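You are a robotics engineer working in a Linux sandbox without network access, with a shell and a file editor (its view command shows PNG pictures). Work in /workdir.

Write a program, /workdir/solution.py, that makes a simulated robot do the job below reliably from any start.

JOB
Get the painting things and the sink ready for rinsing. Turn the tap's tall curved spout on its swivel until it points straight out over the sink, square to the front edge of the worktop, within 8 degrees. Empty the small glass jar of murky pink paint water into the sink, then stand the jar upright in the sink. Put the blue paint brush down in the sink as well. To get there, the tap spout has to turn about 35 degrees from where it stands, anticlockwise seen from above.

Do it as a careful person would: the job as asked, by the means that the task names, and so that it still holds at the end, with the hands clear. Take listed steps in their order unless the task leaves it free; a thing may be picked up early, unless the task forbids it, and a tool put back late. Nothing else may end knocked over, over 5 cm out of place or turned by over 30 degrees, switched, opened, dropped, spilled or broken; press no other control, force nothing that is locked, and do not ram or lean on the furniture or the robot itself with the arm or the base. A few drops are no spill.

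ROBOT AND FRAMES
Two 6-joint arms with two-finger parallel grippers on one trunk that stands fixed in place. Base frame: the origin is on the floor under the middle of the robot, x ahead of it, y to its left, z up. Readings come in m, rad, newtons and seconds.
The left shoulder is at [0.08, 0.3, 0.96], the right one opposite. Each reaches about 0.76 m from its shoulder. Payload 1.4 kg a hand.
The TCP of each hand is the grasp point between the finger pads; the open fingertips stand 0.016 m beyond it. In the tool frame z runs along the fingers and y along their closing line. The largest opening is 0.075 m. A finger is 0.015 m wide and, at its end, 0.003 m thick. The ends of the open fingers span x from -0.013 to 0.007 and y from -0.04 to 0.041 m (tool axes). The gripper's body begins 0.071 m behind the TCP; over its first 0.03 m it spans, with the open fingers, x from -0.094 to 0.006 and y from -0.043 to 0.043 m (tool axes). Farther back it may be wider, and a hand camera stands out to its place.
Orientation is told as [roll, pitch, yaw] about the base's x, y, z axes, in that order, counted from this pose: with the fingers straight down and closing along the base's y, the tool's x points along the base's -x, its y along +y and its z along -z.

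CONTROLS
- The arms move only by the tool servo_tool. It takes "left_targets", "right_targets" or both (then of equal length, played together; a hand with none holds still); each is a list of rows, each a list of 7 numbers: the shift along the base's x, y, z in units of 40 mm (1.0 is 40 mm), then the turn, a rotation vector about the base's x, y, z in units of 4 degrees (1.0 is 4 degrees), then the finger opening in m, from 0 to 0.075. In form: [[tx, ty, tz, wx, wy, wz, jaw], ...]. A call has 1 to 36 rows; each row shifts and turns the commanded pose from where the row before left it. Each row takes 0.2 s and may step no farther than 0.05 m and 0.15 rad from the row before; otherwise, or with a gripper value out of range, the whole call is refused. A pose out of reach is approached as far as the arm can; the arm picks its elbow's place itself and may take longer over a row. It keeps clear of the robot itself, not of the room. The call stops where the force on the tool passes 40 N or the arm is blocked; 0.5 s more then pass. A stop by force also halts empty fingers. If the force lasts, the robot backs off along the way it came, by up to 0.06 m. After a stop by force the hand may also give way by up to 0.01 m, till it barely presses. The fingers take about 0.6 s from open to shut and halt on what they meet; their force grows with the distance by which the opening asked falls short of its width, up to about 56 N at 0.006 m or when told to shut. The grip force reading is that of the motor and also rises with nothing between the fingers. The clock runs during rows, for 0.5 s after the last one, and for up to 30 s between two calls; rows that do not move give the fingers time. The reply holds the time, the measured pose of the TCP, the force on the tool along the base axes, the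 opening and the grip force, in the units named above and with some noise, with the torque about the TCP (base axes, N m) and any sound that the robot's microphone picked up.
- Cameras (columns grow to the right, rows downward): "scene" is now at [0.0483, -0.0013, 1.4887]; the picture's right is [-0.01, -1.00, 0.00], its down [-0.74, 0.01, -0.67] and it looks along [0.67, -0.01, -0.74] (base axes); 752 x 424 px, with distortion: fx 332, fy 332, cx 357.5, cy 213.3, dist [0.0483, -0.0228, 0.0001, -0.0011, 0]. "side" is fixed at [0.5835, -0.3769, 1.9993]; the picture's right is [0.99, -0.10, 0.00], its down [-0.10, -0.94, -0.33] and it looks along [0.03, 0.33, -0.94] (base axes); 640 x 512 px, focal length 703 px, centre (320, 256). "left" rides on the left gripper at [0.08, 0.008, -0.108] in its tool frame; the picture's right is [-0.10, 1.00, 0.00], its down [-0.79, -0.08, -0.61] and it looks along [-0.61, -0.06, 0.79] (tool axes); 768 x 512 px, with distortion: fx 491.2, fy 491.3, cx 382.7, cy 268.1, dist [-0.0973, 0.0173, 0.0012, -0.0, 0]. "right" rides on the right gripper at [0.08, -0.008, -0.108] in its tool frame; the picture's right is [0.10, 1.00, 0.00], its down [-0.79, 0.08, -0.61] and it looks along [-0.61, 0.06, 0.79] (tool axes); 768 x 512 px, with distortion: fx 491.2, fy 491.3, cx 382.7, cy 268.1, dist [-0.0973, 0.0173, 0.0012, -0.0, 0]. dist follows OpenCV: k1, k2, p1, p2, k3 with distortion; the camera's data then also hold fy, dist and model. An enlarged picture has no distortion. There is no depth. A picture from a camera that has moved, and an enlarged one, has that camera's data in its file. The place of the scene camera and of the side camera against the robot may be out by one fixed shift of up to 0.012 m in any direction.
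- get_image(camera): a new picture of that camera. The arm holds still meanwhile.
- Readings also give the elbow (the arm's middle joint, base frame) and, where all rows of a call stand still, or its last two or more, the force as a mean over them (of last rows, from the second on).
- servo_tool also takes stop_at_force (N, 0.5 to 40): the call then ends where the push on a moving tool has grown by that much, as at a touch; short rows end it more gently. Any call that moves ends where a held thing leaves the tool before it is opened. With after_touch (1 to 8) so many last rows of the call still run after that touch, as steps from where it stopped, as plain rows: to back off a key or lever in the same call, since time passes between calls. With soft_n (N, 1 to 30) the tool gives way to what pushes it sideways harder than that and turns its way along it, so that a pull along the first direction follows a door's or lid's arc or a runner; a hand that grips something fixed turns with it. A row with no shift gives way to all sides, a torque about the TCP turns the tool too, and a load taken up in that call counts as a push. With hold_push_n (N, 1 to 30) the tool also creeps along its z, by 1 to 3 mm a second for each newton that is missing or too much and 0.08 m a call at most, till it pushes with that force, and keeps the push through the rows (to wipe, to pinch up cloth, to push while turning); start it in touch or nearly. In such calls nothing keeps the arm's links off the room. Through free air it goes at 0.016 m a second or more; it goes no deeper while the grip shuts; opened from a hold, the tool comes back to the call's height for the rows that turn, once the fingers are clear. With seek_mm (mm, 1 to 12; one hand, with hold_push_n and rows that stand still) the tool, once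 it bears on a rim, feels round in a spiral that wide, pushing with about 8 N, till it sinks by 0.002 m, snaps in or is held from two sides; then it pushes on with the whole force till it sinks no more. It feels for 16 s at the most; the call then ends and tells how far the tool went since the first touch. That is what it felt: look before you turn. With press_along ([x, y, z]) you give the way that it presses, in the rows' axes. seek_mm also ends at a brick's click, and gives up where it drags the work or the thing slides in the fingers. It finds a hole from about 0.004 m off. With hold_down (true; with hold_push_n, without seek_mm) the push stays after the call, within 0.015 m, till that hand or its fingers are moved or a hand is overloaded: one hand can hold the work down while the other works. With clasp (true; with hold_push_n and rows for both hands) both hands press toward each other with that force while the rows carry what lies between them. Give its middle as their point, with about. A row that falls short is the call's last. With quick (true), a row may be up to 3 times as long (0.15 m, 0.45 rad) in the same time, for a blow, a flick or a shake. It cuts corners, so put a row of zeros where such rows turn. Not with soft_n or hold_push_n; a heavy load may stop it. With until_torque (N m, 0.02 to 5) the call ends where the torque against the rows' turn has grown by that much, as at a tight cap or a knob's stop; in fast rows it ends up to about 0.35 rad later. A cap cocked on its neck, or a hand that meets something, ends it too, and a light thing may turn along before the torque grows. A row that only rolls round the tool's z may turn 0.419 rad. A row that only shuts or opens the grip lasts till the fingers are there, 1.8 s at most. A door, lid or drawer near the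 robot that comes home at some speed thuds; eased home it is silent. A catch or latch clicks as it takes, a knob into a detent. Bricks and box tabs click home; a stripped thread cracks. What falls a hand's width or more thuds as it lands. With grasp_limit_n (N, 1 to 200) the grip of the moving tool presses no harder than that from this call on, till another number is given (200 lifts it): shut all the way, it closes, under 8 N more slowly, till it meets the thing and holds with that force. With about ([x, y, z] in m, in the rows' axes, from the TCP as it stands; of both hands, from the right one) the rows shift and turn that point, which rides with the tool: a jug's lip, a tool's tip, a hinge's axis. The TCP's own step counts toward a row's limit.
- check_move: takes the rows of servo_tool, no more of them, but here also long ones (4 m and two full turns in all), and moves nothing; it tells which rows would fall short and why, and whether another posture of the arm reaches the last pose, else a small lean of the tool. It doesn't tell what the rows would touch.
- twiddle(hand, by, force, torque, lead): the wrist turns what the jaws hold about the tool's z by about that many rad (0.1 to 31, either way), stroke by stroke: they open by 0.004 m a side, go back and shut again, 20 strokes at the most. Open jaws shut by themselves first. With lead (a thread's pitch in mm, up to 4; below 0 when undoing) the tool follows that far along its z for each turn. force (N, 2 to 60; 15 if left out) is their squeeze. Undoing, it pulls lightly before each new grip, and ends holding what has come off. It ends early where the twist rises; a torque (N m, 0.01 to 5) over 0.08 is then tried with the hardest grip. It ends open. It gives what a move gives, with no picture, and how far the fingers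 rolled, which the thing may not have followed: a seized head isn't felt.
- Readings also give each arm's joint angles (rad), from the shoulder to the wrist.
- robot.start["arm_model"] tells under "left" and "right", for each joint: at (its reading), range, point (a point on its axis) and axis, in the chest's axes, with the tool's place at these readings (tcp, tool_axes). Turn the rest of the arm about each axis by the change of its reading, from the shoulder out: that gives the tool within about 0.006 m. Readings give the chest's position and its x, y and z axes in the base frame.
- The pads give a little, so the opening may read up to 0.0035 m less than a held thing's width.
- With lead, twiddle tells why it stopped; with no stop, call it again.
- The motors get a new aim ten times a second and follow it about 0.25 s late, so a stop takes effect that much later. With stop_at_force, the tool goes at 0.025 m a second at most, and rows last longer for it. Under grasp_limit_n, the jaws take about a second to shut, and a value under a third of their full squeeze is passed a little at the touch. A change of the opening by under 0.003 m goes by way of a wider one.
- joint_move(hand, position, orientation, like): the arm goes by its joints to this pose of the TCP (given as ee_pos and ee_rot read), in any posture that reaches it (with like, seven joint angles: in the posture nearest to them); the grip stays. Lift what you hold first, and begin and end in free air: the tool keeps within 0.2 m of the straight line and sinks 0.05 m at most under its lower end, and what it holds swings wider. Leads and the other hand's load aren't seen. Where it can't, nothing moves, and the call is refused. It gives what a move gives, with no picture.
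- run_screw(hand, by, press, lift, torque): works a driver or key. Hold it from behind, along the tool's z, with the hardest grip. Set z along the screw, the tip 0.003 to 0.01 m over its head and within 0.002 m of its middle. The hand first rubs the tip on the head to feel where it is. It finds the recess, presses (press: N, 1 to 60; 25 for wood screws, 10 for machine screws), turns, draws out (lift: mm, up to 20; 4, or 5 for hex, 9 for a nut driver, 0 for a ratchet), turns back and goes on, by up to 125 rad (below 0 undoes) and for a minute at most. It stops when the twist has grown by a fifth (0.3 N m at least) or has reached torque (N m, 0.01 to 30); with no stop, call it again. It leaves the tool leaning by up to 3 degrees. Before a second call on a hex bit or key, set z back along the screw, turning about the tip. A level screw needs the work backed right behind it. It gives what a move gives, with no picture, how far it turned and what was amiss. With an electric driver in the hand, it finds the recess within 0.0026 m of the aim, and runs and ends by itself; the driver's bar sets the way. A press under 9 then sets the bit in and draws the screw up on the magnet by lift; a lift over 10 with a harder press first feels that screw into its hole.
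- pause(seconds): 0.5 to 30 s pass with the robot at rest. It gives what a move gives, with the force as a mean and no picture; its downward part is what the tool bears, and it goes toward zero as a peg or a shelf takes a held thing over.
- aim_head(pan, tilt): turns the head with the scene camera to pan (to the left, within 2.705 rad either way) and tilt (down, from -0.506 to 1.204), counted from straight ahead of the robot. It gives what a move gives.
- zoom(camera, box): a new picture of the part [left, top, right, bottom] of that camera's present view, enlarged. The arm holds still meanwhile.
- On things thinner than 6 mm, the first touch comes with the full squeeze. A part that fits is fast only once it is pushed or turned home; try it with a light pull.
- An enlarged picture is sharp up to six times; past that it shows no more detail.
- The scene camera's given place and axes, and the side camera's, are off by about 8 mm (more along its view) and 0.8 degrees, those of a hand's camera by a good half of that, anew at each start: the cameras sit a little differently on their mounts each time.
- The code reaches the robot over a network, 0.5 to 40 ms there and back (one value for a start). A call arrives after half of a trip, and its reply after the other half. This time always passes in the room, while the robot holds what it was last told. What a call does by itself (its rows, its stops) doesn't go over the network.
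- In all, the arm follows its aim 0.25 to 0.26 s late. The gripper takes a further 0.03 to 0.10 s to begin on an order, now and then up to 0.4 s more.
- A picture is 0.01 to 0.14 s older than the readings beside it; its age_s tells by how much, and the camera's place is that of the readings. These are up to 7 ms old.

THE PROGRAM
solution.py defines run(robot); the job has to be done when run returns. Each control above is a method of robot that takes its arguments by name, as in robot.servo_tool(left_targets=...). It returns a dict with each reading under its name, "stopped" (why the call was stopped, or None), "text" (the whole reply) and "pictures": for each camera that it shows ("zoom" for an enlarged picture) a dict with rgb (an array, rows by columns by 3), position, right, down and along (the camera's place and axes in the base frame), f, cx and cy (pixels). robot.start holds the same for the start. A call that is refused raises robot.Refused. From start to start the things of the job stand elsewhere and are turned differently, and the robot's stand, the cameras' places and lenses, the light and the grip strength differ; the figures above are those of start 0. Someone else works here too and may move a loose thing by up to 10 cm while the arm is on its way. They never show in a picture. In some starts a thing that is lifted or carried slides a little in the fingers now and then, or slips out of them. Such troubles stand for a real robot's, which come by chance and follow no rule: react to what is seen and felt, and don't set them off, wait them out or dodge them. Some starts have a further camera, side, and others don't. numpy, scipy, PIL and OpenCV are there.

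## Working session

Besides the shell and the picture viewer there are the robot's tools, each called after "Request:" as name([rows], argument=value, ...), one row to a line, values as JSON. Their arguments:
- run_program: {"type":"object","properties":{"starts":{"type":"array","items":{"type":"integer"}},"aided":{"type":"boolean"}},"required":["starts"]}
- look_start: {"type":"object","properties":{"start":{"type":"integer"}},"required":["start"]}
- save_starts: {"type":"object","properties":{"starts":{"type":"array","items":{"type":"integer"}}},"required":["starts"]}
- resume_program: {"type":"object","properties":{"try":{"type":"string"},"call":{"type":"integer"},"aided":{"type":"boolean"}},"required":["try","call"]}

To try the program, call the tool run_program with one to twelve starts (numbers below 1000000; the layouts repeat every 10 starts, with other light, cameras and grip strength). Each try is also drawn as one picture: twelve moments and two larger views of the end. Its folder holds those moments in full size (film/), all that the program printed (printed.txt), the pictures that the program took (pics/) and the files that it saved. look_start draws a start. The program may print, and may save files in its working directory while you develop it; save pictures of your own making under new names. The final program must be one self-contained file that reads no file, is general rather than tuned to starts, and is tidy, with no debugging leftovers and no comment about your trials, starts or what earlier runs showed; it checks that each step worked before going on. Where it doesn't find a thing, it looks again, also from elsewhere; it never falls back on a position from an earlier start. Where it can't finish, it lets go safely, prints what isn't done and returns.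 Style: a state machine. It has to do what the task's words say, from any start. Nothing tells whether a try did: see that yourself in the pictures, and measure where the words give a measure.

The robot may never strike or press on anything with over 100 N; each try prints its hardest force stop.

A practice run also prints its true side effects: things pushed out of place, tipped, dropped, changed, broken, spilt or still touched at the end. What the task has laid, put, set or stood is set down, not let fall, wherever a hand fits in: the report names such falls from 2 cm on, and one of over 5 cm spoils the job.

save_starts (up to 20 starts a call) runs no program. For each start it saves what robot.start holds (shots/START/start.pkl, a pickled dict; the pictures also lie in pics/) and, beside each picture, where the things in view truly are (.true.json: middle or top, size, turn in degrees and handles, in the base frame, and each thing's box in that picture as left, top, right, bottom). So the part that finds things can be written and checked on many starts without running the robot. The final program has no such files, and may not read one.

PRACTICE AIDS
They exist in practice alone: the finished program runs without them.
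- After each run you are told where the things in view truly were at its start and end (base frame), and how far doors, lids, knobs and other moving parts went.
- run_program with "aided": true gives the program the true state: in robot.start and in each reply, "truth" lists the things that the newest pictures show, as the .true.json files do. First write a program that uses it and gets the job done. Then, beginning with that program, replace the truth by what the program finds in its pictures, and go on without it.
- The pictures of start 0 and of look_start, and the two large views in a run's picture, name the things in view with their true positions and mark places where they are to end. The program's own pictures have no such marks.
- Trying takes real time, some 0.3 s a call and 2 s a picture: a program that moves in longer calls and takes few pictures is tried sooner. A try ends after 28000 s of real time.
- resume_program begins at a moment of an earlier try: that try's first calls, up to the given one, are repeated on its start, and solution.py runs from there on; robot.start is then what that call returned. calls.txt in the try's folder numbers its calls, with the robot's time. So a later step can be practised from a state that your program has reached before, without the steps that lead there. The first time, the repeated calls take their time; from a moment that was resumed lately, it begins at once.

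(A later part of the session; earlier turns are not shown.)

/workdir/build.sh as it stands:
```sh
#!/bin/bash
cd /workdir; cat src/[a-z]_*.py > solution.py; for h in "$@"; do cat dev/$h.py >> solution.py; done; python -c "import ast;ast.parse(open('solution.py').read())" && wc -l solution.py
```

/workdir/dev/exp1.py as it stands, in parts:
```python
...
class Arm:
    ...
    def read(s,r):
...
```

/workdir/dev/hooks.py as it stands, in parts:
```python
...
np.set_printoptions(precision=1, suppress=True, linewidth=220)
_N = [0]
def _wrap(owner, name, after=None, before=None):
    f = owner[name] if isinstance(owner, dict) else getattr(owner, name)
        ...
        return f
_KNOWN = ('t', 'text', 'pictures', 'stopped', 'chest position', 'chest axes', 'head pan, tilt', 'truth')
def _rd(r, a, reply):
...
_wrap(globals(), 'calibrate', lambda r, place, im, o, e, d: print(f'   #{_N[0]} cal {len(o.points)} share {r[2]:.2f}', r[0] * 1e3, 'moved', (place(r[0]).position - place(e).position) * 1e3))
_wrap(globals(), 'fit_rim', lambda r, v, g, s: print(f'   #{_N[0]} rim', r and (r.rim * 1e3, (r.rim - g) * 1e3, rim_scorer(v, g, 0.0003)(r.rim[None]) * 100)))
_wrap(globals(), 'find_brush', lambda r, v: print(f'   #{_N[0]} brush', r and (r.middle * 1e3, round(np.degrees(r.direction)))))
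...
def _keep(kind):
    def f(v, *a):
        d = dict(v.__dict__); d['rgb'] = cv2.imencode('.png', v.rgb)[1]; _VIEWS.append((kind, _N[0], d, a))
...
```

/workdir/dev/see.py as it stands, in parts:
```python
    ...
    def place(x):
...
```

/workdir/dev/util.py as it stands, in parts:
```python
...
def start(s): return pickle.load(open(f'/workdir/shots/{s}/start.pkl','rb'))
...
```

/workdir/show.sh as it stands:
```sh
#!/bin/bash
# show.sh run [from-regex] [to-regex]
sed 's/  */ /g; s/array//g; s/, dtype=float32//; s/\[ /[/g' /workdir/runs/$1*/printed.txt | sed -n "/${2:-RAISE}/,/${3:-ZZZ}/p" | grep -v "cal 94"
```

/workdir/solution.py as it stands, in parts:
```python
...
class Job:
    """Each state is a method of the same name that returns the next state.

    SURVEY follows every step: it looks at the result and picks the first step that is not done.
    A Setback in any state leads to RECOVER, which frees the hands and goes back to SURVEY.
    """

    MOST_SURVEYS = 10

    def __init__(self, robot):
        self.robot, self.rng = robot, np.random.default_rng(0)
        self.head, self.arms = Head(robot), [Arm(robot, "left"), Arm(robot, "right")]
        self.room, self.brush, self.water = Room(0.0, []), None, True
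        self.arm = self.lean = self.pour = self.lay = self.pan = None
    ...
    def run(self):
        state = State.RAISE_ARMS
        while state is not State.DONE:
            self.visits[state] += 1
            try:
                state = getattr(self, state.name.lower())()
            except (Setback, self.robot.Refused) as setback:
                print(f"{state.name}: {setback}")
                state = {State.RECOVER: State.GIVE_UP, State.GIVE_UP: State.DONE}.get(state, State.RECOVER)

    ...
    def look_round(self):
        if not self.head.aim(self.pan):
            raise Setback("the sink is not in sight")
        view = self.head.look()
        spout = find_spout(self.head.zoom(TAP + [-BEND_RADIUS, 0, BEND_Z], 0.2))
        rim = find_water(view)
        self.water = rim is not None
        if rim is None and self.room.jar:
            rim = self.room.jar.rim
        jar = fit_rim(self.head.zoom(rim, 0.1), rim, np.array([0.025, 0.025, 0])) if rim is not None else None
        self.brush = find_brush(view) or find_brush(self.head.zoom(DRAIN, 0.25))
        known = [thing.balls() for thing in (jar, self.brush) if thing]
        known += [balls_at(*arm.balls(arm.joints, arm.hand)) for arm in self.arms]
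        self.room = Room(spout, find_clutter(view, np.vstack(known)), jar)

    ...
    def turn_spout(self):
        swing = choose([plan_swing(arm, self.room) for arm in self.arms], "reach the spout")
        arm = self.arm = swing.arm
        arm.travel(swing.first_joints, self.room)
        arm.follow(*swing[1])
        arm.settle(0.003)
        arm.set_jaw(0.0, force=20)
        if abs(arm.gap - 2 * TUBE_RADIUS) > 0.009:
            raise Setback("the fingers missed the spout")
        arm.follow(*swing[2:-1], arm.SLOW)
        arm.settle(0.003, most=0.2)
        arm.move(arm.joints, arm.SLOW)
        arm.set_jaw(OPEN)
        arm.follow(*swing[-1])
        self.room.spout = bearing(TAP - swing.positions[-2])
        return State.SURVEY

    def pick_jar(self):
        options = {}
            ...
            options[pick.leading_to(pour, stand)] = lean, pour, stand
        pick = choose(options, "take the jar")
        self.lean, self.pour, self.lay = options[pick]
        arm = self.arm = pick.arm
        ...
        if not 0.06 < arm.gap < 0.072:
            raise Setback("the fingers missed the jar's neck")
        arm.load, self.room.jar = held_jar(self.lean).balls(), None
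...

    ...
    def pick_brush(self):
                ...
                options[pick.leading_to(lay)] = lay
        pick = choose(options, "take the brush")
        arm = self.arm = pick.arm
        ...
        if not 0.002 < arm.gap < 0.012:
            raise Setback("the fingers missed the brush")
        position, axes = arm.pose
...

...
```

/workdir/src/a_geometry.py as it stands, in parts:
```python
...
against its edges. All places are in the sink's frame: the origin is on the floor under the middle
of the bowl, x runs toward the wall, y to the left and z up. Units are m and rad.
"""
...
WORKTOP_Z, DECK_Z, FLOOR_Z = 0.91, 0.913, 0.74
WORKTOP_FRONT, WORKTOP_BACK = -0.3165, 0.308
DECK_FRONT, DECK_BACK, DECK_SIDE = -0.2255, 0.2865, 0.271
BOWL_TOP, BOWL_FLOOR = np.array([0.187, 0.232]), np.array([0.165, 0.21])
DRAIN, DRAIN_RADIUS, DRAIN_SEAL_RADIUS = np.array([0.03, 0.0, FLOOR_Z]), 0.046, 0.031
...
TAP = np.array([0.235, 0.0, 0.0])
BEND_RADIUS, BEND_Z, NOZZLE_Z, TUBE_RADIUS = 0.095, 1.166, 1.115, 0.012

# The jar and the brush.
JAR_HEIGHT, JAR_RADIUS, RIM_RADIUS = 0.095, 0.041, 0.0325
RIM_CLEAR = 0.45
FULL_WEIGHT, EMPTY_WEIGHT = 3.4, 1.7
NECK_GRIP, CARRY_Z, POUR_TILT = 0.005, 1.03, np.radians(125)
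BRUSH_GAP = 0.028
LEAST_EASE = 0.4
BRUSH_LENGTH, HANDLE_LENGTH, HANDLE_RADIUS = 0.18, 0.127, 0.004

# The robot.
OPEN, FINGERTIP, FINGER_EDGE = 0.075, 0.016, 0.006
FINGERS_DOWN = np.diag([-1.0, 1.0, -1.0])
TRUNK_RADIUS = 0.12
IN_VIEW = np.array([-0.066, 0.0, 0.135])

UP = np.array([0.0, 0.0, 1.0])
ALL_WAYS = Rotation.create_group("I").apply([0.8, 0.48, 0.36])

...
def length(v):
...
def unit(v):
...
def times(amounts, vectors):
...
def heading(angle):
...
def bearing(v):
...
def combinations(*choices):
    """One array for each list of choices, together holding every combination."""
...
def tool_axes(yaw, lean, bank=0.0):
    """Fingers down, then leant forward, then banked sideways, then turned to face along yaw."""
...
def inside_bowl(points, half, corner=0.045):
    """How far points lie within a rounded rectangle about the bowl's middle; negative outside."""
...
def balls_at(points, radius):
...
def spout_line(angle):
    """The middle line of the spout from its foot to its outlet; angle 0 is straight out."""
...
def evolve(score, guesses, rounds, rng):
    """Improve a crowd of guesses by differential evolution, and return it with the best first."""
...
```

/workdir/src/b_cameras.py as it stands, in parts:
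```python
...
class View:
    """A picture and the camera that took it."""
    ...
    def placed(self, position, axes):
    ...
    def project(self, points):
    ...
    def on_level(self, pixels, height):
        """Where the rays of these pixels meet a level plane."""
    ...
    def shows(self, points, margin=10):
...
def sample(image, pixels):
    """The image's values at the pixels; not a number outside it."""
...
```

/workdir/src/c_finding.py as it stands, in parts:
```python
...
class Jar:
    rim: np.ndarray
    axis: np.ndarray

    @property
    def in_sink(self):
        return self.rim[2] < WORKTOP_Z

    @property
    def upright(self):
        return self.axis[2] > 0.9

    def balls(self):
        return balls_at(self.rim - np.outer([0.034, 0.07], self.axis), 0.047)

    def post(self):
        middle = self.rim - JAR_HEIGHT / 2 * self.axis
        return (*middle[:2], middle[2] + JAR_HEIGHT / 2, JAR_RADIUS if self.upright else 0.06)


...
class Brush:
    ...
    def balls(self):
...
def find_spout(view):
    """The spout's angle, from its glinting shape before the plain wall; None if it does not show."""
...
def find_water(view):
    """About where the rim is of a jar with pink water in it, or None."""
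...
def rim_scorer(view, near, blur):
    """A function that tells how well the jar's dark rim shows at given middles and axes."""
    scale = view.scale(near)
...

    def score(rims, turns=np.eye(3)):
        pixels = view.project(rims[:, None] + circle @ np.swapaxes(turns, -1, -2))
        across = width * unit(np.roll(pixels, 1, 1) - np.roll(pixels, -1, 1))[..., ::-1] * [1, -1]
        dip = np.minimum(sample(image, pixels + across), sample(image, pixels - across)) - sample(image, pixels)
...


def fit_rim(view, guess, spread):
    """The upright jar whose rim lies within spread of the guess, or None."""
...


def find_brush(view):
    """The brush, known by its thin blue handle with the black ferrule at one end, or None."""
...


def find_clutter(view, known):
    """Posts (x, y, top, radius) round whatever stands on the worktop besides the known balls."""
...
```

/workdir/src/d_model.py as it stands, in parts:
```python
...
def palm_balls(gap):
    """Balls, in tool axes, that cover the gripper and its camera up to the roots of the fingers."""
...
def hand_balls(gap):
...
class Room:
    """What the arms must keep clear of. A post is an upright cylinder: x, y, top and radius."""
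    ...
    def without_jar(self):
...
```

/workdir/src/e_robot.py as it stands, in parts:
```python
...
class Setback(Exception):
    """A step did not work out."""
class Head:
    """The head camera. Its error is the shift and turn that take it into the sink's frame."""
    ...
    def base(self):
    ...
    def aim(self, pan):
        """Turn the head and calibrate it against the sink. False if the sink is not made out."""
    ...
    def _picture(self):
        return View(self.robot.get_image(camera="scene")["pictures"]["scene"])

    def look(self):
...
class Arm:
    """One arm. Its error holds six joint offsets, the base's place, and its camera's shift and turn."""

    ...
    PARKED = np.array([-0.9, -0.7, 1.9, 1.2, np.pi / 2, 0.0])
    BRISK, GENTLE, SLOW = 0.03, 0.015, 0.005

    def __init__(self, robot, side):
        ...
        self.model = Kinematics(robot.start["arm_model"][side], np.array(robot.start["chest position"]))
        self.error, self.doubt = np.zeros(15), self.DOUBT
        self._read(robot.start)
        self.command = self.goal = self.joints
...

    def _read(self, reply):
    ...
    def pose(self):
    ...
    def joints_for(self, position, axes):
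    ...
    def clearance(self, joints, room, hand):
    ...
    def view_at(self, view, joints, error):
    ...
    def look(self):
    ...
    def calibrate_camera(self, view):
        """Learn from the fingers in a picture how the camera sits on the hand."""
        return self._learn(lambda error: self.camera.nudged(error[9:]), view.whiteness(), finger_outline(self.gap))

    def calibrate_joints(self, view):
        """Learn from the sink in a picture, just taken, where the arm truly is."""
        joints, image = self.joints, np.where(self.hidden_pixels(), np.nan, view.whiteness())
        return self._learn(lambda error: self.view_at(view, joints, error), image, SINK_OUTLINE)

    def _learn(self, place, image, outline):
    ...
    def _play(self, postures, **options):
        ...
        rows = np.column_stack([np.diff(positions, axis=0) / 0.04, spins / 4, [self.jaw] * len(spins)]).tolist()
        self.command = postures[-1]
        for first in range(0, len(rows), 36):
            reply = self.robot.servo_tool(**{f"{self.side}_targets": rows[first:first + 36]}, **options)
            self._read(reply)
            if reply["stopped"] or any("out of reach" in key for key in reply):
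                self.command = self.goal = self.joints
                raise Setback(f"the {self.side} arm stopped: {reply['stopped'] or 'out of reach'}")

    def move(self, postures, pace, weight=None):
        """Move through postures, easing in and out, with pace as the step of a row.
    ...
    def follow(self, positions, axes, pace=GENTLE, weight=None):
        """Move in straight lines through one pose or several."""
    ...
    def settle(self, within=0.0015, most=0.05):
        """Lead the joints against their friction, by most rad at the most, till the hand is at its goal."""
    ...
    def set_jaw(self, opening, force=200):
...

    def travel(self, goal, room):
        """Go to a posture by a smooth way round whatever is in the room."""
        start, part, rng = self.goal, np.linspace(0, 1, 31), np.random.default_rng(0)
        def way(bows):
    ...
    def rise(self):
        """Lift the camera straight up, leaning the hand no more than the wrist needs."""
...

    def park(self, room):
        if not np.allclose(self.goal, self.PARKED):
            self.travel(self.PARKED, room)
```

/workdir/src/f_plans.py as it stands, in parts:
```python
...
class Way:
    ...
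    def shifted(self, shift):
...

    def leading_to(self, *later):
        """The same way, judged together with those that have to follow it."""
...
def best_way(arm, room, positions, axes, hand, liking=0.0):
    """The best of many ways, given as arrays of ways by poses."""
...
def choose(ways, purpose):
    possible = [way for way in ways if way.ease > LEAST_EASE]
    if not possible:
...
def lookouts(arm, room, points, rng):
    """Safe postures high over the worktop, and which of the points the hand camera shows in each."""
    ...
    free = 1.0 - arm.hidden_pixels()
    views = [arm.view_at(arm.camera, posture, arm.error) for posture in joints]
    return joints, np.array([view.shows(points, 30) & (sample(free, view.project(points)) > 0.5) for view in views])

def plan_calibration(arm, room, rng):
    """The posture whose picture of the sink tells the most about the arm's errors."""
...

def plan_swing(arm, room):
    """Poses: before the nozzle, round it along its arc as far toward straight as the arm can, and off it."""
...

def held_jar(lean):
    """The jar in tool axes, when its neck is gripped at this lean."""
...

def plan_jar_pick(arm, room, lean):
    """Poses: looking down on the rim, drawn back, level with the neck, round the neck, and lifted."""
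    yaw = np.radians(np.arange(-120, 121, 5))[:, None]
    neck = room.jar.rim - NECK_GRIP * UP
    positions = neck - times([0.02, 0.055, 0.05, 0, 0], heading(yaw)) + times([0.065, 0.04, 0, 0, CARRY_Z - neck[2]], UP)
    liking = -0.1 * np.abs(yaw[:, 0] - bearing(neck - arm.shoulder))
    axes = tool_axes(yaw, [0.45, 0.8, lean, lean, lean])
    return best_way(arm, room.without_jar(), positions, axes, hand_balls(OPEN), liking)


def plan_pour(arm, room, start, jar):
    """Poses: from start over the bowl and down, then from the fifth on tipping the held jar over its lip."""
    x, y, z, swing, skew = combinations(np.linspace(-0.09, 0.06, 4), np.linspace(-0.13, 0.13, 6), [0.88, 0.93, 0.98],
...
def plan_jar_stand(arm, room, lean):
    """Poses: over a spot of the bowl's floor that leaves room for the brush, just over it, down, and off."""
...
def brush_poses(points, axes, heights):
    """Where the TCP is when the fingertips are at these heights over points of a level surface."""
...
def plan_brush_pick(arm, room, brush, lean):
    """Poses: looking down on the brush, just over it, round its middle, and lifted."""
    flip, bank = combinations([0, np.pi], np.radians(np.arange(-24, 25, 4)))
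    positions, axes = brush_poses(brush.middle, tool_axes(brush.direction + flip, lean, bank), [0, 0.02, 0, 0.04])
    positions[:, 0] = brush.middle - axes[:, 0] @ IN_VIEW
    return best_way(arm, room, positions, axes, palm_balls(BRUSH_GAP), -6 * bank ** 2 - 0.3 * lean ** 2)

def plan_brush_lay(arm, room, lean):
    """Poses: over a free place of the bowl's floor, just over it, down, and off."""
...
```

```bash
cd /workdir && cp -r src src_009 && python - <<'E'
import re
def sub(f,a,b):
    s=open(f).read(); assert s.count(a)==1,(f,a,s.count(a)); open(f,'w').write(s.replace(a,b))
f='src/a_geometry.py'
s=open(f).read()
i=s.index('# The jar and the brush.'); j=s.index('UP = np.array')
s=s[:i]+'''# The jar and the brush.
JAR_HEIGHT, JAR_RADIUS, RIM_RADIUS, NECK_WIDTH = 0.095, 0.041, 0.0324, 0.067
FULL_WEIGHT, EMPTY_WEIGHT = 3.4, 1.7
BRUSH_LENGTH, HANDLE_LENGTH, HANDLE_RADIUS = 0.18, 0.127, 0.004

# The robot.
OPEN, FINGERTIP, FINGER_EDGE, TRUNK_RADIUS = 0.075, 0.016, 0.006, 0.12
FINGERS_DOWN = np.diag([-1.0, 1.0, -1.0])

# How the things are handled.
STRAIGHT = np.radians(4)        # the spout is straight within this angle
NECK_GRIP = 0.004               # the jar is gripped so far under its rim
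CARRY_Z = 1.033                 # the height of that grip on the way to the sink
POUR_TILT = np.radians(125)     # at this tilt the jar's shoulder runs dry as well
BRUSH_GAP = 0.028               # the fingers go round the brush with this opening

'''+s[j:]
s=s.replace("Units are m and rad.","Units are m, rad and N.")
open(f,'w').write(s)

f='src/c_finding.py'
sub(f,'''    axis: np.ndarray

    @property
    def in_sink(self):
        return self.rim[2] < WORKTOP_Z

    @property
    def upright(self):
        return self.axis[2] > 0.9

''','''    axis: np.ndarray
    full: bool = False

    @property
    def in_sink(self):
        return self.rim[2] < WORKTOP_Z

''')
sub(f,'''        middle = self.rim - JAR_HEIGHT / 2 * self.axis
        return (*middle[:2], middle[2] + JAR_HEIGHT / 2, JAR_RADIUS if self.upright else 0.06)
''','''        return (*self.rim, JAR_RADIUS)
''')
sub(f,'''shows at given middles and axes."""''','''shows round given middles."""''')
sub(f,'''    def score(rims, turns=np.eye(3)):
        pixels = view.project(rims[:, None] + circle @ np.swapaxes(turns, -1, -2))
''','''    def score(rims):
        pixels = view.project(rims[:, None] + circle)
''')
s=open(f).read()
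i=s.index('def fit_rim'); j=s.index('def find_brush')
s=s[:i]+'''def fit_rim(view, guess, spread, least=0.45):
    """The middle of an upright jar's rim within about spread of the guess, or None."""
    rng = np.random.default_rng(0)
    rims = guess + spread * rng.uniform(-1, 1, (3000, 3))
    for blur, rounds, keep in ((0.001, 0, 300), (0.0006, 8, 150), (0.0003, 20, 1)):
        score = rim_scorer(view, guess, blur)
        rims = evolve(score, rims, rounds, rng)[:keep]
    return rims[0] if score(rims)[0] > least else None


def find_jar(view, zoom, last):
    """The upright jar, found by its water or else by its rim round where it last was, or None."""
    water = find_water(view)
    guesses = [] if water is None else [water]
    if last:
        guesses += [last.rim + (x, y, 0) for x, y in itertools.product((0, -0.07, 0.07), repeat=2)]
    for guess in filter(view.shows, guesses):
        rim = fit_rim(zoom(guess, 0.1), guess, (0.035, 0.035, 0))
        if rim is not None:
            return Jar(rim, UP, full=water is not None and length(rim - water) < JAR_RADIUS)
    return None


'''+s[j:]
open(f,'w').write(s)

f='src/e_robot.py'
sub(f,'''        self.error, self.doubt = np.zeros(15), self.DOUBT
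        self._read''','''        self.error, self.doubt, self.good_views = np.zeros(15), self.DOUBT, 0
        self._read''')
sub(f,'''    @property
    def hand(self):
''','''    @property
    def calibrated(self):
        return self.good_views >= 4

    @property
    def holds(self):
        return len(self.load) > 0 and self.gap > 0.002

    @property
    def hand(self):
''')
sub(f,'''        return self._learn(lambda error: self.camera.nudged''','''        self._learn(lambda error: self.camera.nudged''')
sub(f,'''        return self._learn(lambda error: self.view_at''','''        self.good_views += self._learn(lambda error: self.view_at''')
sub(f,'''        self.command = postures[-1]
        for first in range(0, len(rows), 36):
            reply = self.robot.servo_tool(**{f"{self.side}_targets": rows[first:first + 36]}, **options)
            self._read(reply)
            if reply["stopped"] or any("out of reach" in key for key in reply):
                self.command = self.goal = self.joints
                raise Setback(f"the {self.side} arm stopped: {reply['stopped'] or 'out of reach'}")
''','''        for first in range(0, len(rows), 36):
            reply = self.robot.servo_tool(**{f"{self.side}_targets": rows[first:first + 36]}, **options)
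            self._read(reply)
            self.command = postures[first:first + 36][-1]
            if reply["stopped"]:
                self.command = self.goal = self.joints
                raise Setback(reply["stopped"])
''')
sub(f,'''    def travel(self, goal, room):
''','''    def let_go(self, opening=OPEN):
        self.load, self.weight = np.zeros((0, 4)), 0.0
        self.set_jaw(opening)

    def travel(self, goal, room):
''')

f='src/f_plans.py'
sub(f,"way.ease > LEAST_EASE","way.ease > 0.4")
sub(f,'''    def leading_to(''','''    def reordered(self, order):
        return replace(self, positions=self.positions[order], axes=self.axes[order])

    def leading_to(''')
s=open(f).read()
i=s.index('    views = [arm.view_at(arm.camera, posture'); j=s.index('def plan_calibration')
s=s[:i]+'''
    def shown(view):
        pixels = view.project(points)
        in_sight = (points[:, 2] > FLOOR_Z) | (inside_bowl(view.on_level(pixels, DECK_Z), BOWL_TOP) > 0)
        return view.shows(points, 30) & (sample(free, pixels) > 0.5) & in_sight

    return joints, np.array([shown(arm.view_at(arm.camera, posture, arm.error)) for posture in joints])


def plan_search(arm, room, rng):
    """A few postures whose pictures together show the most of the bowl, the worktop and the spout."""
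    floor = np.column_stack(combinations(np.linspace(-0.15, 0.15, 13), np.linspace(-0.19, 0.19, 15), [FLOOR_Z]))
    top = np.column_stack(combinations(np.linspace(-0.3, 0.1, 9), np.linspace(-0.6, 0.6, 25), [WORKTOP_Z]))
    spout = np.vstack([spout_line(angle) for angle in (-0.6, 0.0, 0.6)])
    joints, shown = lookouts(arm, room, np.vstack([floor, top[inside_bowl(top, BOWL_TOP) < 0], spout]), rng)
    for _ in range(4):
        best = shown.sum(1).argmax()
        shown = shown & ~shown[best]
        yield joints[best]


'''+s[j:]
i=s.index('def plan_swing'); j=s.index('def held_jar')
s=s[:i]+'''def plan_withdrawal(arm, room):
    """Poses that draw the open fingers off whatever lies between them, upward if there is room."""
    position, axes = arm.pose
    ways = -heading(np.radians(np.arange(-90, 91, 10)))[:, [1, 2, 0]] @ axes.T
    return best_way(arm, room, position + times([0.03, 0.065, 0.1], ways[:, None]), axes, arm.hand, ways[:, 2])


def plan_swing(arm, room):
    """Poses: before the nozzle, round it along its arc as far toward straight as the arm can, and off it."""
    skew, lean, height, short, left_over = combinations(np.radians([-15, 0, 15]), np.radians(np.arange(70, 121, 5)),
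                                                        [0.014, 0.03], np.linspace(0, 0.009, 4), np.linspace(0, 0.7, 8))
    angles = np.linspace(room.spout, left_over * room.spout, 8, axis=1)[:, np.r_[0, 0:8, 7]]
    nozzle = TAP - 2 * BEND_RADIUS * heading(angles) + times(NOZZLE_Z + height[:, None], UP)
    yaw = bearing(nozzle - arm.shoulder) + skew[:, None]
    positions = nozzle - times(np.r_[0.06, np.zeros(8), 0.06] + short[:, None], heading(yaw))
    liking = -1.0 * (left_over > 0) - 2 * left_over - 200 * short - 0.1 * (np.abs(lean - np.pi / 2) + np.abs(skew))
    return best_way(arm, room, positions, tool_axes(yaw, lean[:, None]), palm_balls(OPEN), liking)


'''+s[j:]
i=s.index('def plan_jar_pick'); j=s.index('def plan_pour')
s=s[:i]+'''def plan_jar_pick(arm, room, lean):
    """Poses: looking down on the rim, drawn back, level with the neck, round its top, round it, and lifted."""
    yaw = np.radians(np.arange(-120, 121, 5))[:, None]
    neck = room.jar.rim - NECK_GRIP * UP
    positions = (neck - times([0.02, 0.055, 0.05, 0, 0, 0], heading(yaw))
                 + times([0.065, 0.04, 0, 0.005, 0, CARRY_Z - neck[2]], UP))
    axes = tool_axes(yaw, [0.45, 0.8, lean, lean, lean, lean])
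    liking = -0.1 * np.abs(yaw[:, 0] - bearing(neck - arm.shoulder))
    return best_way(arm, room.without_jar(), positions, axes, hand_balls(OPEN), liking)


'''+s[j:]
s=s.replace('''    """Poses: looking down on the brush, just over it, round its middle, and lifted."""''','''    """Poses: over the brush, just over it, round its middle, and lifted."""''')
s=s.replace('''[0, 0.02, 0, 0.04])
    positions[:, 0] = brush.middle - axes[:, 0] @ IN_VIEW
    return best_way(arm, room, positions, axes,''','''[0.08, 0.02, 0, 0.04])
    return best_way(arm, room, *poses,''').replace("positions, axes = brush_poses(brush.middle","poses = brush_poses(brush.middle")
open(f,'w').write(s)
E
cat > src/g_job.py <<'E'
# ---------------------------------------------------------------------------------------------
# The job
# ---------------------------------------------------------------------------------------------

class State(Enum):
    RAISE_ARMS = auto()
    FIND_SINK = auto()
    SURVEY = auto()
    SEARCH = auto()
    CALIBRATE = auto()
    TURN_SPOUT = auto()
    PICK_JAR = auto()
    EMPTY_JAR = auto()
    STAND_JAR = auto()
    PICK_BRUSH = auto()
    LAY_BRUSH = auto()
    RECOVER = auto()
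    GIVE_UP = auto()
    DONE = auto()


class Job:
    """Each state is a method of the same name that returns the next state.

    SURVEY follows every step: it looks at the result and goes on to the first step that is not done.
    A Setback in a step leads to RECOVER, which frees the hand and goes back to SURVEY.
    """

    AFTER_SETBACK = {State.RAISE_ARMS: State.RAISE_ARMS, State.FIND_SINK: State.FIND_SINK, State.GIVE_UP: State.DONE}
    MOST_VISITS = {State.RAISE_ARMS: 2, State.FIND_SINK: 2, State.SURVEY: 30, State.RECOVER: 15}

    def __init__(self, robot):
        self.robot, self.rng = robot, np.random.default_rng(0)
        self.head, self.arms = Head(robot), [Arm(robot, "left"), Arm(robot, "right")]
        self.room = Room(0.0, [])
        self.pan = self.overview = None                 # the head's place for a survey, and its picture
        self.spout = self.jar = self.brush = None       # what has been seen since the last survey began
        self.arm = None                                 # the arm at work
        self.pick = self.pour = self.place = None       # its ways with the thing that it takes

    def run(self):
        state, visits = State.RAISE_ARMS, Counter()
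        while state is not State.DONE:
            visits[state] += 1
            if visits[state] > self.MOST_VISITS.get(state, 7):
                state = State.GIVE_UP
            try:
                state = getattr(self, state.name.lower())()
            except (Setback, self.robot.Refused) as setback:
                print(f"{state.name}: {setback}")
                state = self.AFTER_SETBACK.get(state, State.RECOVER)

    # Getting to know the room.

    def raise_arms(self):
        for arm in self.arms:
            arm.calibrate_camera(View(self.robot.start["pictures"][arm.side]))
            arm.rise()
            arm.move(np.linspace(arm.goal, arm.PARKED, 12), arm.BRISK)
        return State.FIND_SINK

    def find_sink(self):
        if not any(self.head.aim(pan) for pan in (self.robot.start["head pan, tilt"][0], 0.0, -0.4, 0.4)):
            raise Setback("the sink is not in sight")
        self.pan = bearing([0, 0.15, 0] - self.head.base)
        for arm in self.arms:
            arm.error[6:9] = self.head.base
        return State.SURVEY

    def survey(self):
        for arm in self.arms:
            arm.park(self.room)
        self.arm = self.spout = self.jar = self.brush = None
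        if not any(self.head.aim(self.pan + change) for change in (0.0, -0.15, 0.15)):
            raise Setback("the sink is not in sight")
        self.overview = self.head.look()
        self._find_things(self.overview, self.head.zoom)
        self._find_clutter()
        return self._next_step()

    def search(self):
        for view, zoom in self._other_views():
            self._find_things(view, zoom)
            if self._next_step() is not State.SEARCH:
                for arm in self.arms:
                    arm.park(self.room)
                self._find_clutter()
                return self._next_step()
        return State.GIVE_UP

    def calibrate(self):
        arm = self.arm = next(arm for arm in self.arms if not arm.calibrated)
        for _ in range(8):
            arm.travel(plan_calibration(arm, self.room, self.rng), self.room)
            view = arm.look()
            arm.calibrate_camera(view)
            arm.calibrate_joints(view)
            if arm.calibrated:
                break
        return State.SURVEY

    def _other_views(self):
        for change in (0.45, -0.45):
            if self.head.aim(self.pan + change):
                yield self.head.look(), self.head.zoom
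        for arm in self.arms:
            for joints in plan_search(arm, self.room, self.rng):
                arm.travel(joints, self.room)
                view = arm.look()
                yield view, lambda point, radius: view
            arm.park(self.room)

    def _find_things(self, view, zoom):
        """Look for whatever has not been seen yet. zoom(point, radius) gives a closer view."""
        if self.spout is None and view.shows(spout_line(0.0)).all():
            self.spout = find_spout(zoom(TAP + [-BEND_RADIUS, 0, BEND_Z], 0.2))
        self.jar = self.jar or find_jar(view, zoom, self.room.jar)
        self.brush = self.brush or find_brush(view)
        if self.brush is None and view.shows(DRAIN):
            self.brush = find_brush(zoom(DRAIN, 0.25))
        self.room = Room(self.room.spout if self.spout is None else self.spout, self.room.posts, self.jar or self.room.jar)

    def _find_clutter(self):
        known = [thing.balls() for thing in (self.jar, self.brush) if thing]
        known += [balls_at(*arm.balls(arm.PARKED, arm.hand)) for arm in self.arms]
        self.room.posts = find_clutter(self.overview, np.vstack(known))

    def _steps_left(self):
        """The steps that are not seen to be done, in their order, each with the state that begins it."""
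        steps = [("turn the spout straight", State.TURN_SPOUT, self.spout, lambda spout: abs(spout) < STRAIGHT),
                 ("empty the jar into the sink", State.PICK_JAR, self.jar, lambda jar: not jar.full),
                 ("stand the jar in the sink", State.PICK_JAR, self.jar, lambda jar: jar.in_sink),
                 ("put the brush in the sink", State.PICK_BRUSH, self.brush, lambda brush: brush.in_sink)]
        return {words: State.SEARCH if thing is None else state
                for words, state, thing, done in steps if thing is None or not done(thing)}

    def _next_step(self):
        if not all(arm.calibrated for arm in self.arms):
            return State.CALIBRATE
        return next(iter(self._steps_left().values()), State.DONE)

    # The steps.

    def turn_spout(self):
        swing = choose([plan_swing(arm, self.room) for arm in self.arms], "reach the spout")
        arm = self.arm = swing.arm
        arm.travel(swing.first_joints, self.room)
        arm.follow(*swing[1])
        arm.settle(0.003)
        arm.set_jaw(0.0, force=20)
        if abs(arm.gap - 2 * TUBE_RADIUS) > 0.009:
            raise Setback("the fingers missed the spout")
        arm.follow(*swing[2:-1], arm.SLOW)
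        arm.settle(0.003, most=0.2)
        arm.move(arm.joints, arm.SLOW)
        arm.let_go()
        arm.follow(*swing[-1])
        self.room.spout = bearing(TAP - swing.positions[-2])
        return State.SURVEY

    def pick_jar(self):
        options = {}
        for arm, lean in itertools.product(self.arms, np.radians([52, 58, 64])):
            pick = plan_jar_pick(arm, self.room, lean)
            pour, stand = plan_pour(arm, self.room, pick[-1], held_jar(lean)), plan_jar_stand(arm, self.room, lean)
            options[pick.leading_to(pour, stand)] = lean, pour, stand
        self.pick = choose(options, "take the jar")
        lean, self.pour, self.place = options[self.pick]
        arm = self.arm = self.pick.arm
        arm.travel(self.pick.first_joints, self.room)
        self._aim_at_jar()
        arm.follow(*self.pick[1:3])
        self._aim_at_jar()
        arm.follow(*self.pick[3], arm.SLOW)
        arm.follow(*self.pick[4], arm.SLOW)
        arm.settle()
        arm.set_jaw(0.0)
        if abs(arm.gap - NECK_WIDTH) > 0.003:
            raise Setback("the fingers missed the jar's neck")
        arm.load = held_jar(lean).balls()
        arm.follow(*self.pick[5], arm.SLOW, FULL_WEIGHT if self.jar.full else EMPTY_WEIGHT)
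        arm.settle(0.006)
        return State.EMPTY_JAR

    def empty_jar(self):
        arm = self.arm
        arm.follow(*self.pour[:5], arm.STEADY)
        arm.follow(*self.pour[5:8])
        arm.follow(*self.pour[8:], weight=EMPTY_WEIGHT)
        self.robot.pause(seconds=2)
        arm.follow(*self.pour[:3:-1], arm.BRISK)
        return State.STAND_JAR

    def stand_jar(self):
        self._set_down(self.place, self.room.without_jar(), OPEN)
        self.room.jar = Jar(self.place.positions[2] + NECK_GRIP * UP, UP)
        return State.SURVEY

    def pick_brush(self):
        """Take the brush to the sink or, failing that, to a place where the other hand can take it."""
        options = {}
        between = Brush(np.array([(WORKTOP_FRONT + DECK_FRONT) / 2, self.head.base[1], WORKTOP_Z]), np.pi / 2)
        for arm, lean in itertools.product(self.arms, np.radians([-12, 0, 12, 24, 34, 42])):
            pick = plan_brush_pick(arm, self.room, self.brush, lean)
            relay = plan_brush_pick(arm, self.room, between, lean)
            for lay in (plan_brush_lay(arm, self.room, lean), replace(relay, worth=relay.worth - 1.2)):
                options[pick.leading_to(lay)] = lay
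        self.pick = choose(options, "take the brush")
        self.place = options[self.pick]
        arm = self.arm = self.pick.arm
        arm.travel(self.pick.first_joints, self.room)
        arm.set_jaw(BRUSH_GAP)
        arm.follow(*self.pick[1])
        find_brush(arm.look())
        arm.follow(*self.pick[2], arm.SLOW)
        arm.settle(most=0.025)
        find_brush(arm.look())
        arm.set_jaw(0.0)
        if not 0.002 < arm.gap < 0.012:
            raise Setback("the fingers missed the brush")
        position, axes = arm.pose
        arm.load = balls_at((self.brush.balls()[::3, :3] - position) @ axes, 0.008)
        arm.follow(*self.pick[3], arm.SLOW)
        return State.LAY_BRUSH

    def lay_brush(self):
        self._set_down(self.place, self.room, 0.018)
        self.arm.set_jaw(OPEN)
        return State.SURVEY

    def _aim_at_jar(self):
        """Shift the way to the jar to where the hand's own camera sees its rim."""
        expected = self.pick.positions[-2] + NECK_GRIP * UP
        rim = fit_rim(self.arm.look(), expected, 0.012, least=0.33)
        if rim is None or length(rim - expected) > 0.02:
            raise Setback("the jar is not where it was")
        self.pick = self.pick.shifted(rim - expected)

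    def _set_down(self, way, room, opening):
        """Set down what the hand holds by a way of four poses: over a place, just over it, down, and off."""
        arm = self.arm
        arm.travel(way.first_joints, room)
        arm.follow(*way[1:3], arm.SLOW)
        arm.follow(*way[2], weight=0.0)
        arm.settle(0.007, most=0.02)
        if arm.pose[0][2] > way.positions[2, 2] + 0.02:
            raise Setback("the hand does not get down")
        arm.let_go(opening)
        arm.follow(*way[3], arm.SLOW)

    # When something goes wrong.

    def recover(self):
        """Put back what the hand still holds, open it and draw it back."""
        if self.arm and self.arm.holds:
            room = self.room.without_jar() if self.arm.gap > BRUSH_GAP else self.room
            self._set_down(self.pick.reordered([-1, -1, -2, -1]), room, OPEN)
        self._free_hand()
        return State.SURVEY

    def give_up(self):
        print("Not seen to be done:", "; ".join(self._steps_left()))
        if self.arm and self.arm.holds:
            self.arm.lower(self.room.without_jar())
        self._free_hand()
        return State.DONE

    def _free_hand(self):
        if self.arm:
            self.arm.let_go()
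            withdrawal = plan_withdrawal(self.arm, self.room)
            if withdrawal.ease > 0:
                self.arm.follow(*withdrawal[:])


def run(robot):
    Job(robot).run()
E
python - <<'E'
def sub(f,a,b):
    s=open(f).read(); assert s.count(a)==1,(f,a,s.count(a)); open(f,'w').write(s.replace(a,b))
f='/workdir/src/e_robot.py'
sub(f,"BRISK, GENTLE, SLOW = 0.03, 0.015, 0.005","BRISK, GENTLE, STEADY, SLOW = 0.03, 0.015, 0.01, 0.005")
sub(f,'''    def park(self, room):
''','''    def lower(self, room):
        """Lower the hand straight down till what it holds rests on whatever is under it."""
        position, axes = self.pose
        positions = position - times(np.arange(0, 0.5, 0.005), UP)
        free = self.clearance(self.joints_for(positions, axes), room, self.hand) > -0.015
        self.follow(positions[free.argmin()], axes, self.SLOW, weight=0.0)

    def park(self, room):
''')
f='/workdir/dev/hooks.py'
sub(f,'''lambda r, v, g, s: print(f'   #{_N[0]} rim', r and (r.rim * 1e3, (r.rim - g) * 1e3, rim_scorer(v, g, 0.0003)(r.rim[None]) * 100)))''',
'''lambda r, v, g, s, **k: print(f'   #{_N[0]} rim', None if r is None else (r * 1e3, (r - g) * 1e3, rim_scorer(v, g, 0.0003)(r[None]) * 100)))''')
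sub(f,"    def f(v, *a):","    def f(v, *a, **k):")
open('/workdir/dev/hooks_hold.py','w').write('''
def _held(r, a, *x, **k):
    if len(a.load) == 2 and a.gap > 0.03:
        v = a.look(); p, R = a.pose; axis = unit(a.load[0, :3] - a.load[1, :3]); lean = np.arccos(-axis[2]); U = tool_axes(0.0, lean)
        _keep('held')(v, p, R, axis)
        w = v.placed(U @ R.T @ (v.position - p), U @ R.T @ v.axes)
        rim = _fit(w, NECK_GRIP * UP, 0.012, 0.2)
        print('      held', None if rim is None else (rim * 1e3, rim_scorer(w, rim, 0.0003)(rim[None]) * 100))
        if (R @ axis)[2] < -0.5: _keep('pour')(_JOB[0].head.zoom(p, 0.12), p, R, axis)
    elif len(a.load) > 2:
        _keep('heldbrush')(a.look(), *a.pose)
_JOB = []
_wrap(Job, 'run', before=lambda j: _JOB.append(j))
_wrap(Arm, 'move', _held)
''')
s=open(f).read(); open(f,'w').write(s.replace("_N = [0]\n","_N = [0]; _fit = fit_rim\n"))
E
bash build.sh hooks hooks_hold; for d in runs/009*; do bash show.sh $(basename $d) STAND_JAR SURVEY | sed -n 4,5p | cut -c1-70 | tr '\n' ' '; echo; done
```

```text
1387 solution.py
 #71 t188 r at [74.7 -121.4 832.8] miss [-1.6 -0.6 2.8] qlag [1 12 -9   #72 t190 r at [74.9 -121.9 832.9] miss [-1.4 -1.1 2.9] qlag [2 11 -8  

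 #88 t228 r at [54.2 -120.6 838.7] miss [1.7 0.3 8.8] qlag [0 16 -10 1  #89 t230 r at [54.2 -120.6 838.4] miss [1.7 0.3 8.5] qlag [0 15 -9 13 
 #70 t185 r at [74.9 -119.2 832.7] miss [-1.4 1.5 2.6] qlag [-1 8 2 -2  #71 t187 r at [74.9 -119.2 832.7] miss [-1.4 1.5 2.6] qlag [-1 8 2 -2 
 #73 t190 l at [51.6 120.7 832.1] miss [-0.9 -0.2 2.2] qlag [0 6 0 -10  #74 t192 l at [51.6 121. 832. ] miss [-0.9 0.1 2. ] qlag [0 5 2 -15 2 
 #89 t229 r at [52.9 -121.5 836.2] miss [0.4 -0.6 6.2] qlag [2 17 -14   #90 t230 r at [52.9 -121.8 835.1] miss [0.4 -1. 5.1] qlag [3 15 -16 1 
 #67 t184 r at [98.9 -121.3 833. ] miss [-1.2 -0.5 3.1] qlag [0 10 -5   #68 t186 r at [100.3 -121.2 834.4] miss [0.2 -0.4 4.5] qlag [0 9 -4 2 
 #70 t183 r at [54.2 -93.5 836.8] miss [1.7 3.2 6.9] qlag [-3 9 -5 15   #71 t185 r at [52.6 -93.9 835.2] miss [0.1 2.8 5.3] qlag [-5 10 -8 8  

 #70 t190 r at [103.5 -121.8 843.2] miss [3.5 -0.9 13.2] qlag [2 18 0   #71 t193 r at [104.1 -122.2 843.9] miss [4.1 -1.4 13.9] qlag [2 17 3  
 #70 t184 r at [75.3 -120.9 833.4] miss [-0.9 -0.1 3.3] qlag [0 11 -7   #71 t186 r at [75.2 -120.7 833.4] miss [-1.1 0.1 3.3] qlag [1 11 -7 - 
 #68 t183 r at [99.3 -121.7 834.4] miss [-0.7 -0.8 4.5] qlag [1 11 -1   #69 t184 r at [99.4 -121.4 834.4] miss [-0.6 -0.5 4.5] qlag [1 10 -1  
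```

```bash
cd /workdir && python - <<'E'
f='src/c_finding.py'
s=open(f).read()
i=s.index('def fit_rim'); j=s.index('def find_brush')
s=s[:i]+'''def fit_rim(view, guess, spread, least=0.45):
    """The middle of an upright jar's rim, sought so far along x, y and z round the guess, or None."""
    rng = np.random.default_rng(0)
    rims = guess + spread * rng.uniform(-1, 1, (int(3000 + 1e6 * spread[0] * spread[1]), 3))
    for blur, rounds, keep in ((0.001, 0, 300), (0.0006, 8, 150), (0.0003, 20, 1)):
        score = rim_scorer(view, guess, blur)
        rims = evolve(score, rims, rounds, rng)[:keep]
    return rims[0] if score(rims)[0] > least else None


def find_jar(view, zoom, last):
    """The upright jar, sought over pink water, round where it last was and in the bowl, or None."""
    water = find_water(view)
    areas = [(water, 0.025), (last and last.rim, 0.1), ((FLOOR_Z + JAR_HEIGHT) * UP, 0.17)]
    for guess, spread in areas:
        if guess is not None and view.shows(guess):
            rim = fit_rim(zoom(guess, spread + 0.07), guess, (spread, spread, 0))
            if rim is not None:
                return Jar(rim, UP, full=water is not None and length(rim - water) < JAR_RADIUS)
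    return None


'''+s[j:]
open(f,'w').write(s)
f='src/g_job.py'
s=open(f).read(); s=s.replace("expected, 0.012, least=0.33","expected, (0.012, 0.012, 0.012), least=0.33"); open(f,'w').write(s)
f='dev/hooks_hold.py'
s=open(f).read(); s=s.replace("UP, 0.012, 0.2","UP, (0.012,)*3, 0.2"); open(f,'w').write(s)
E
bash build.sh hooks hooks_hold
```

```text
1386 solution.py
```

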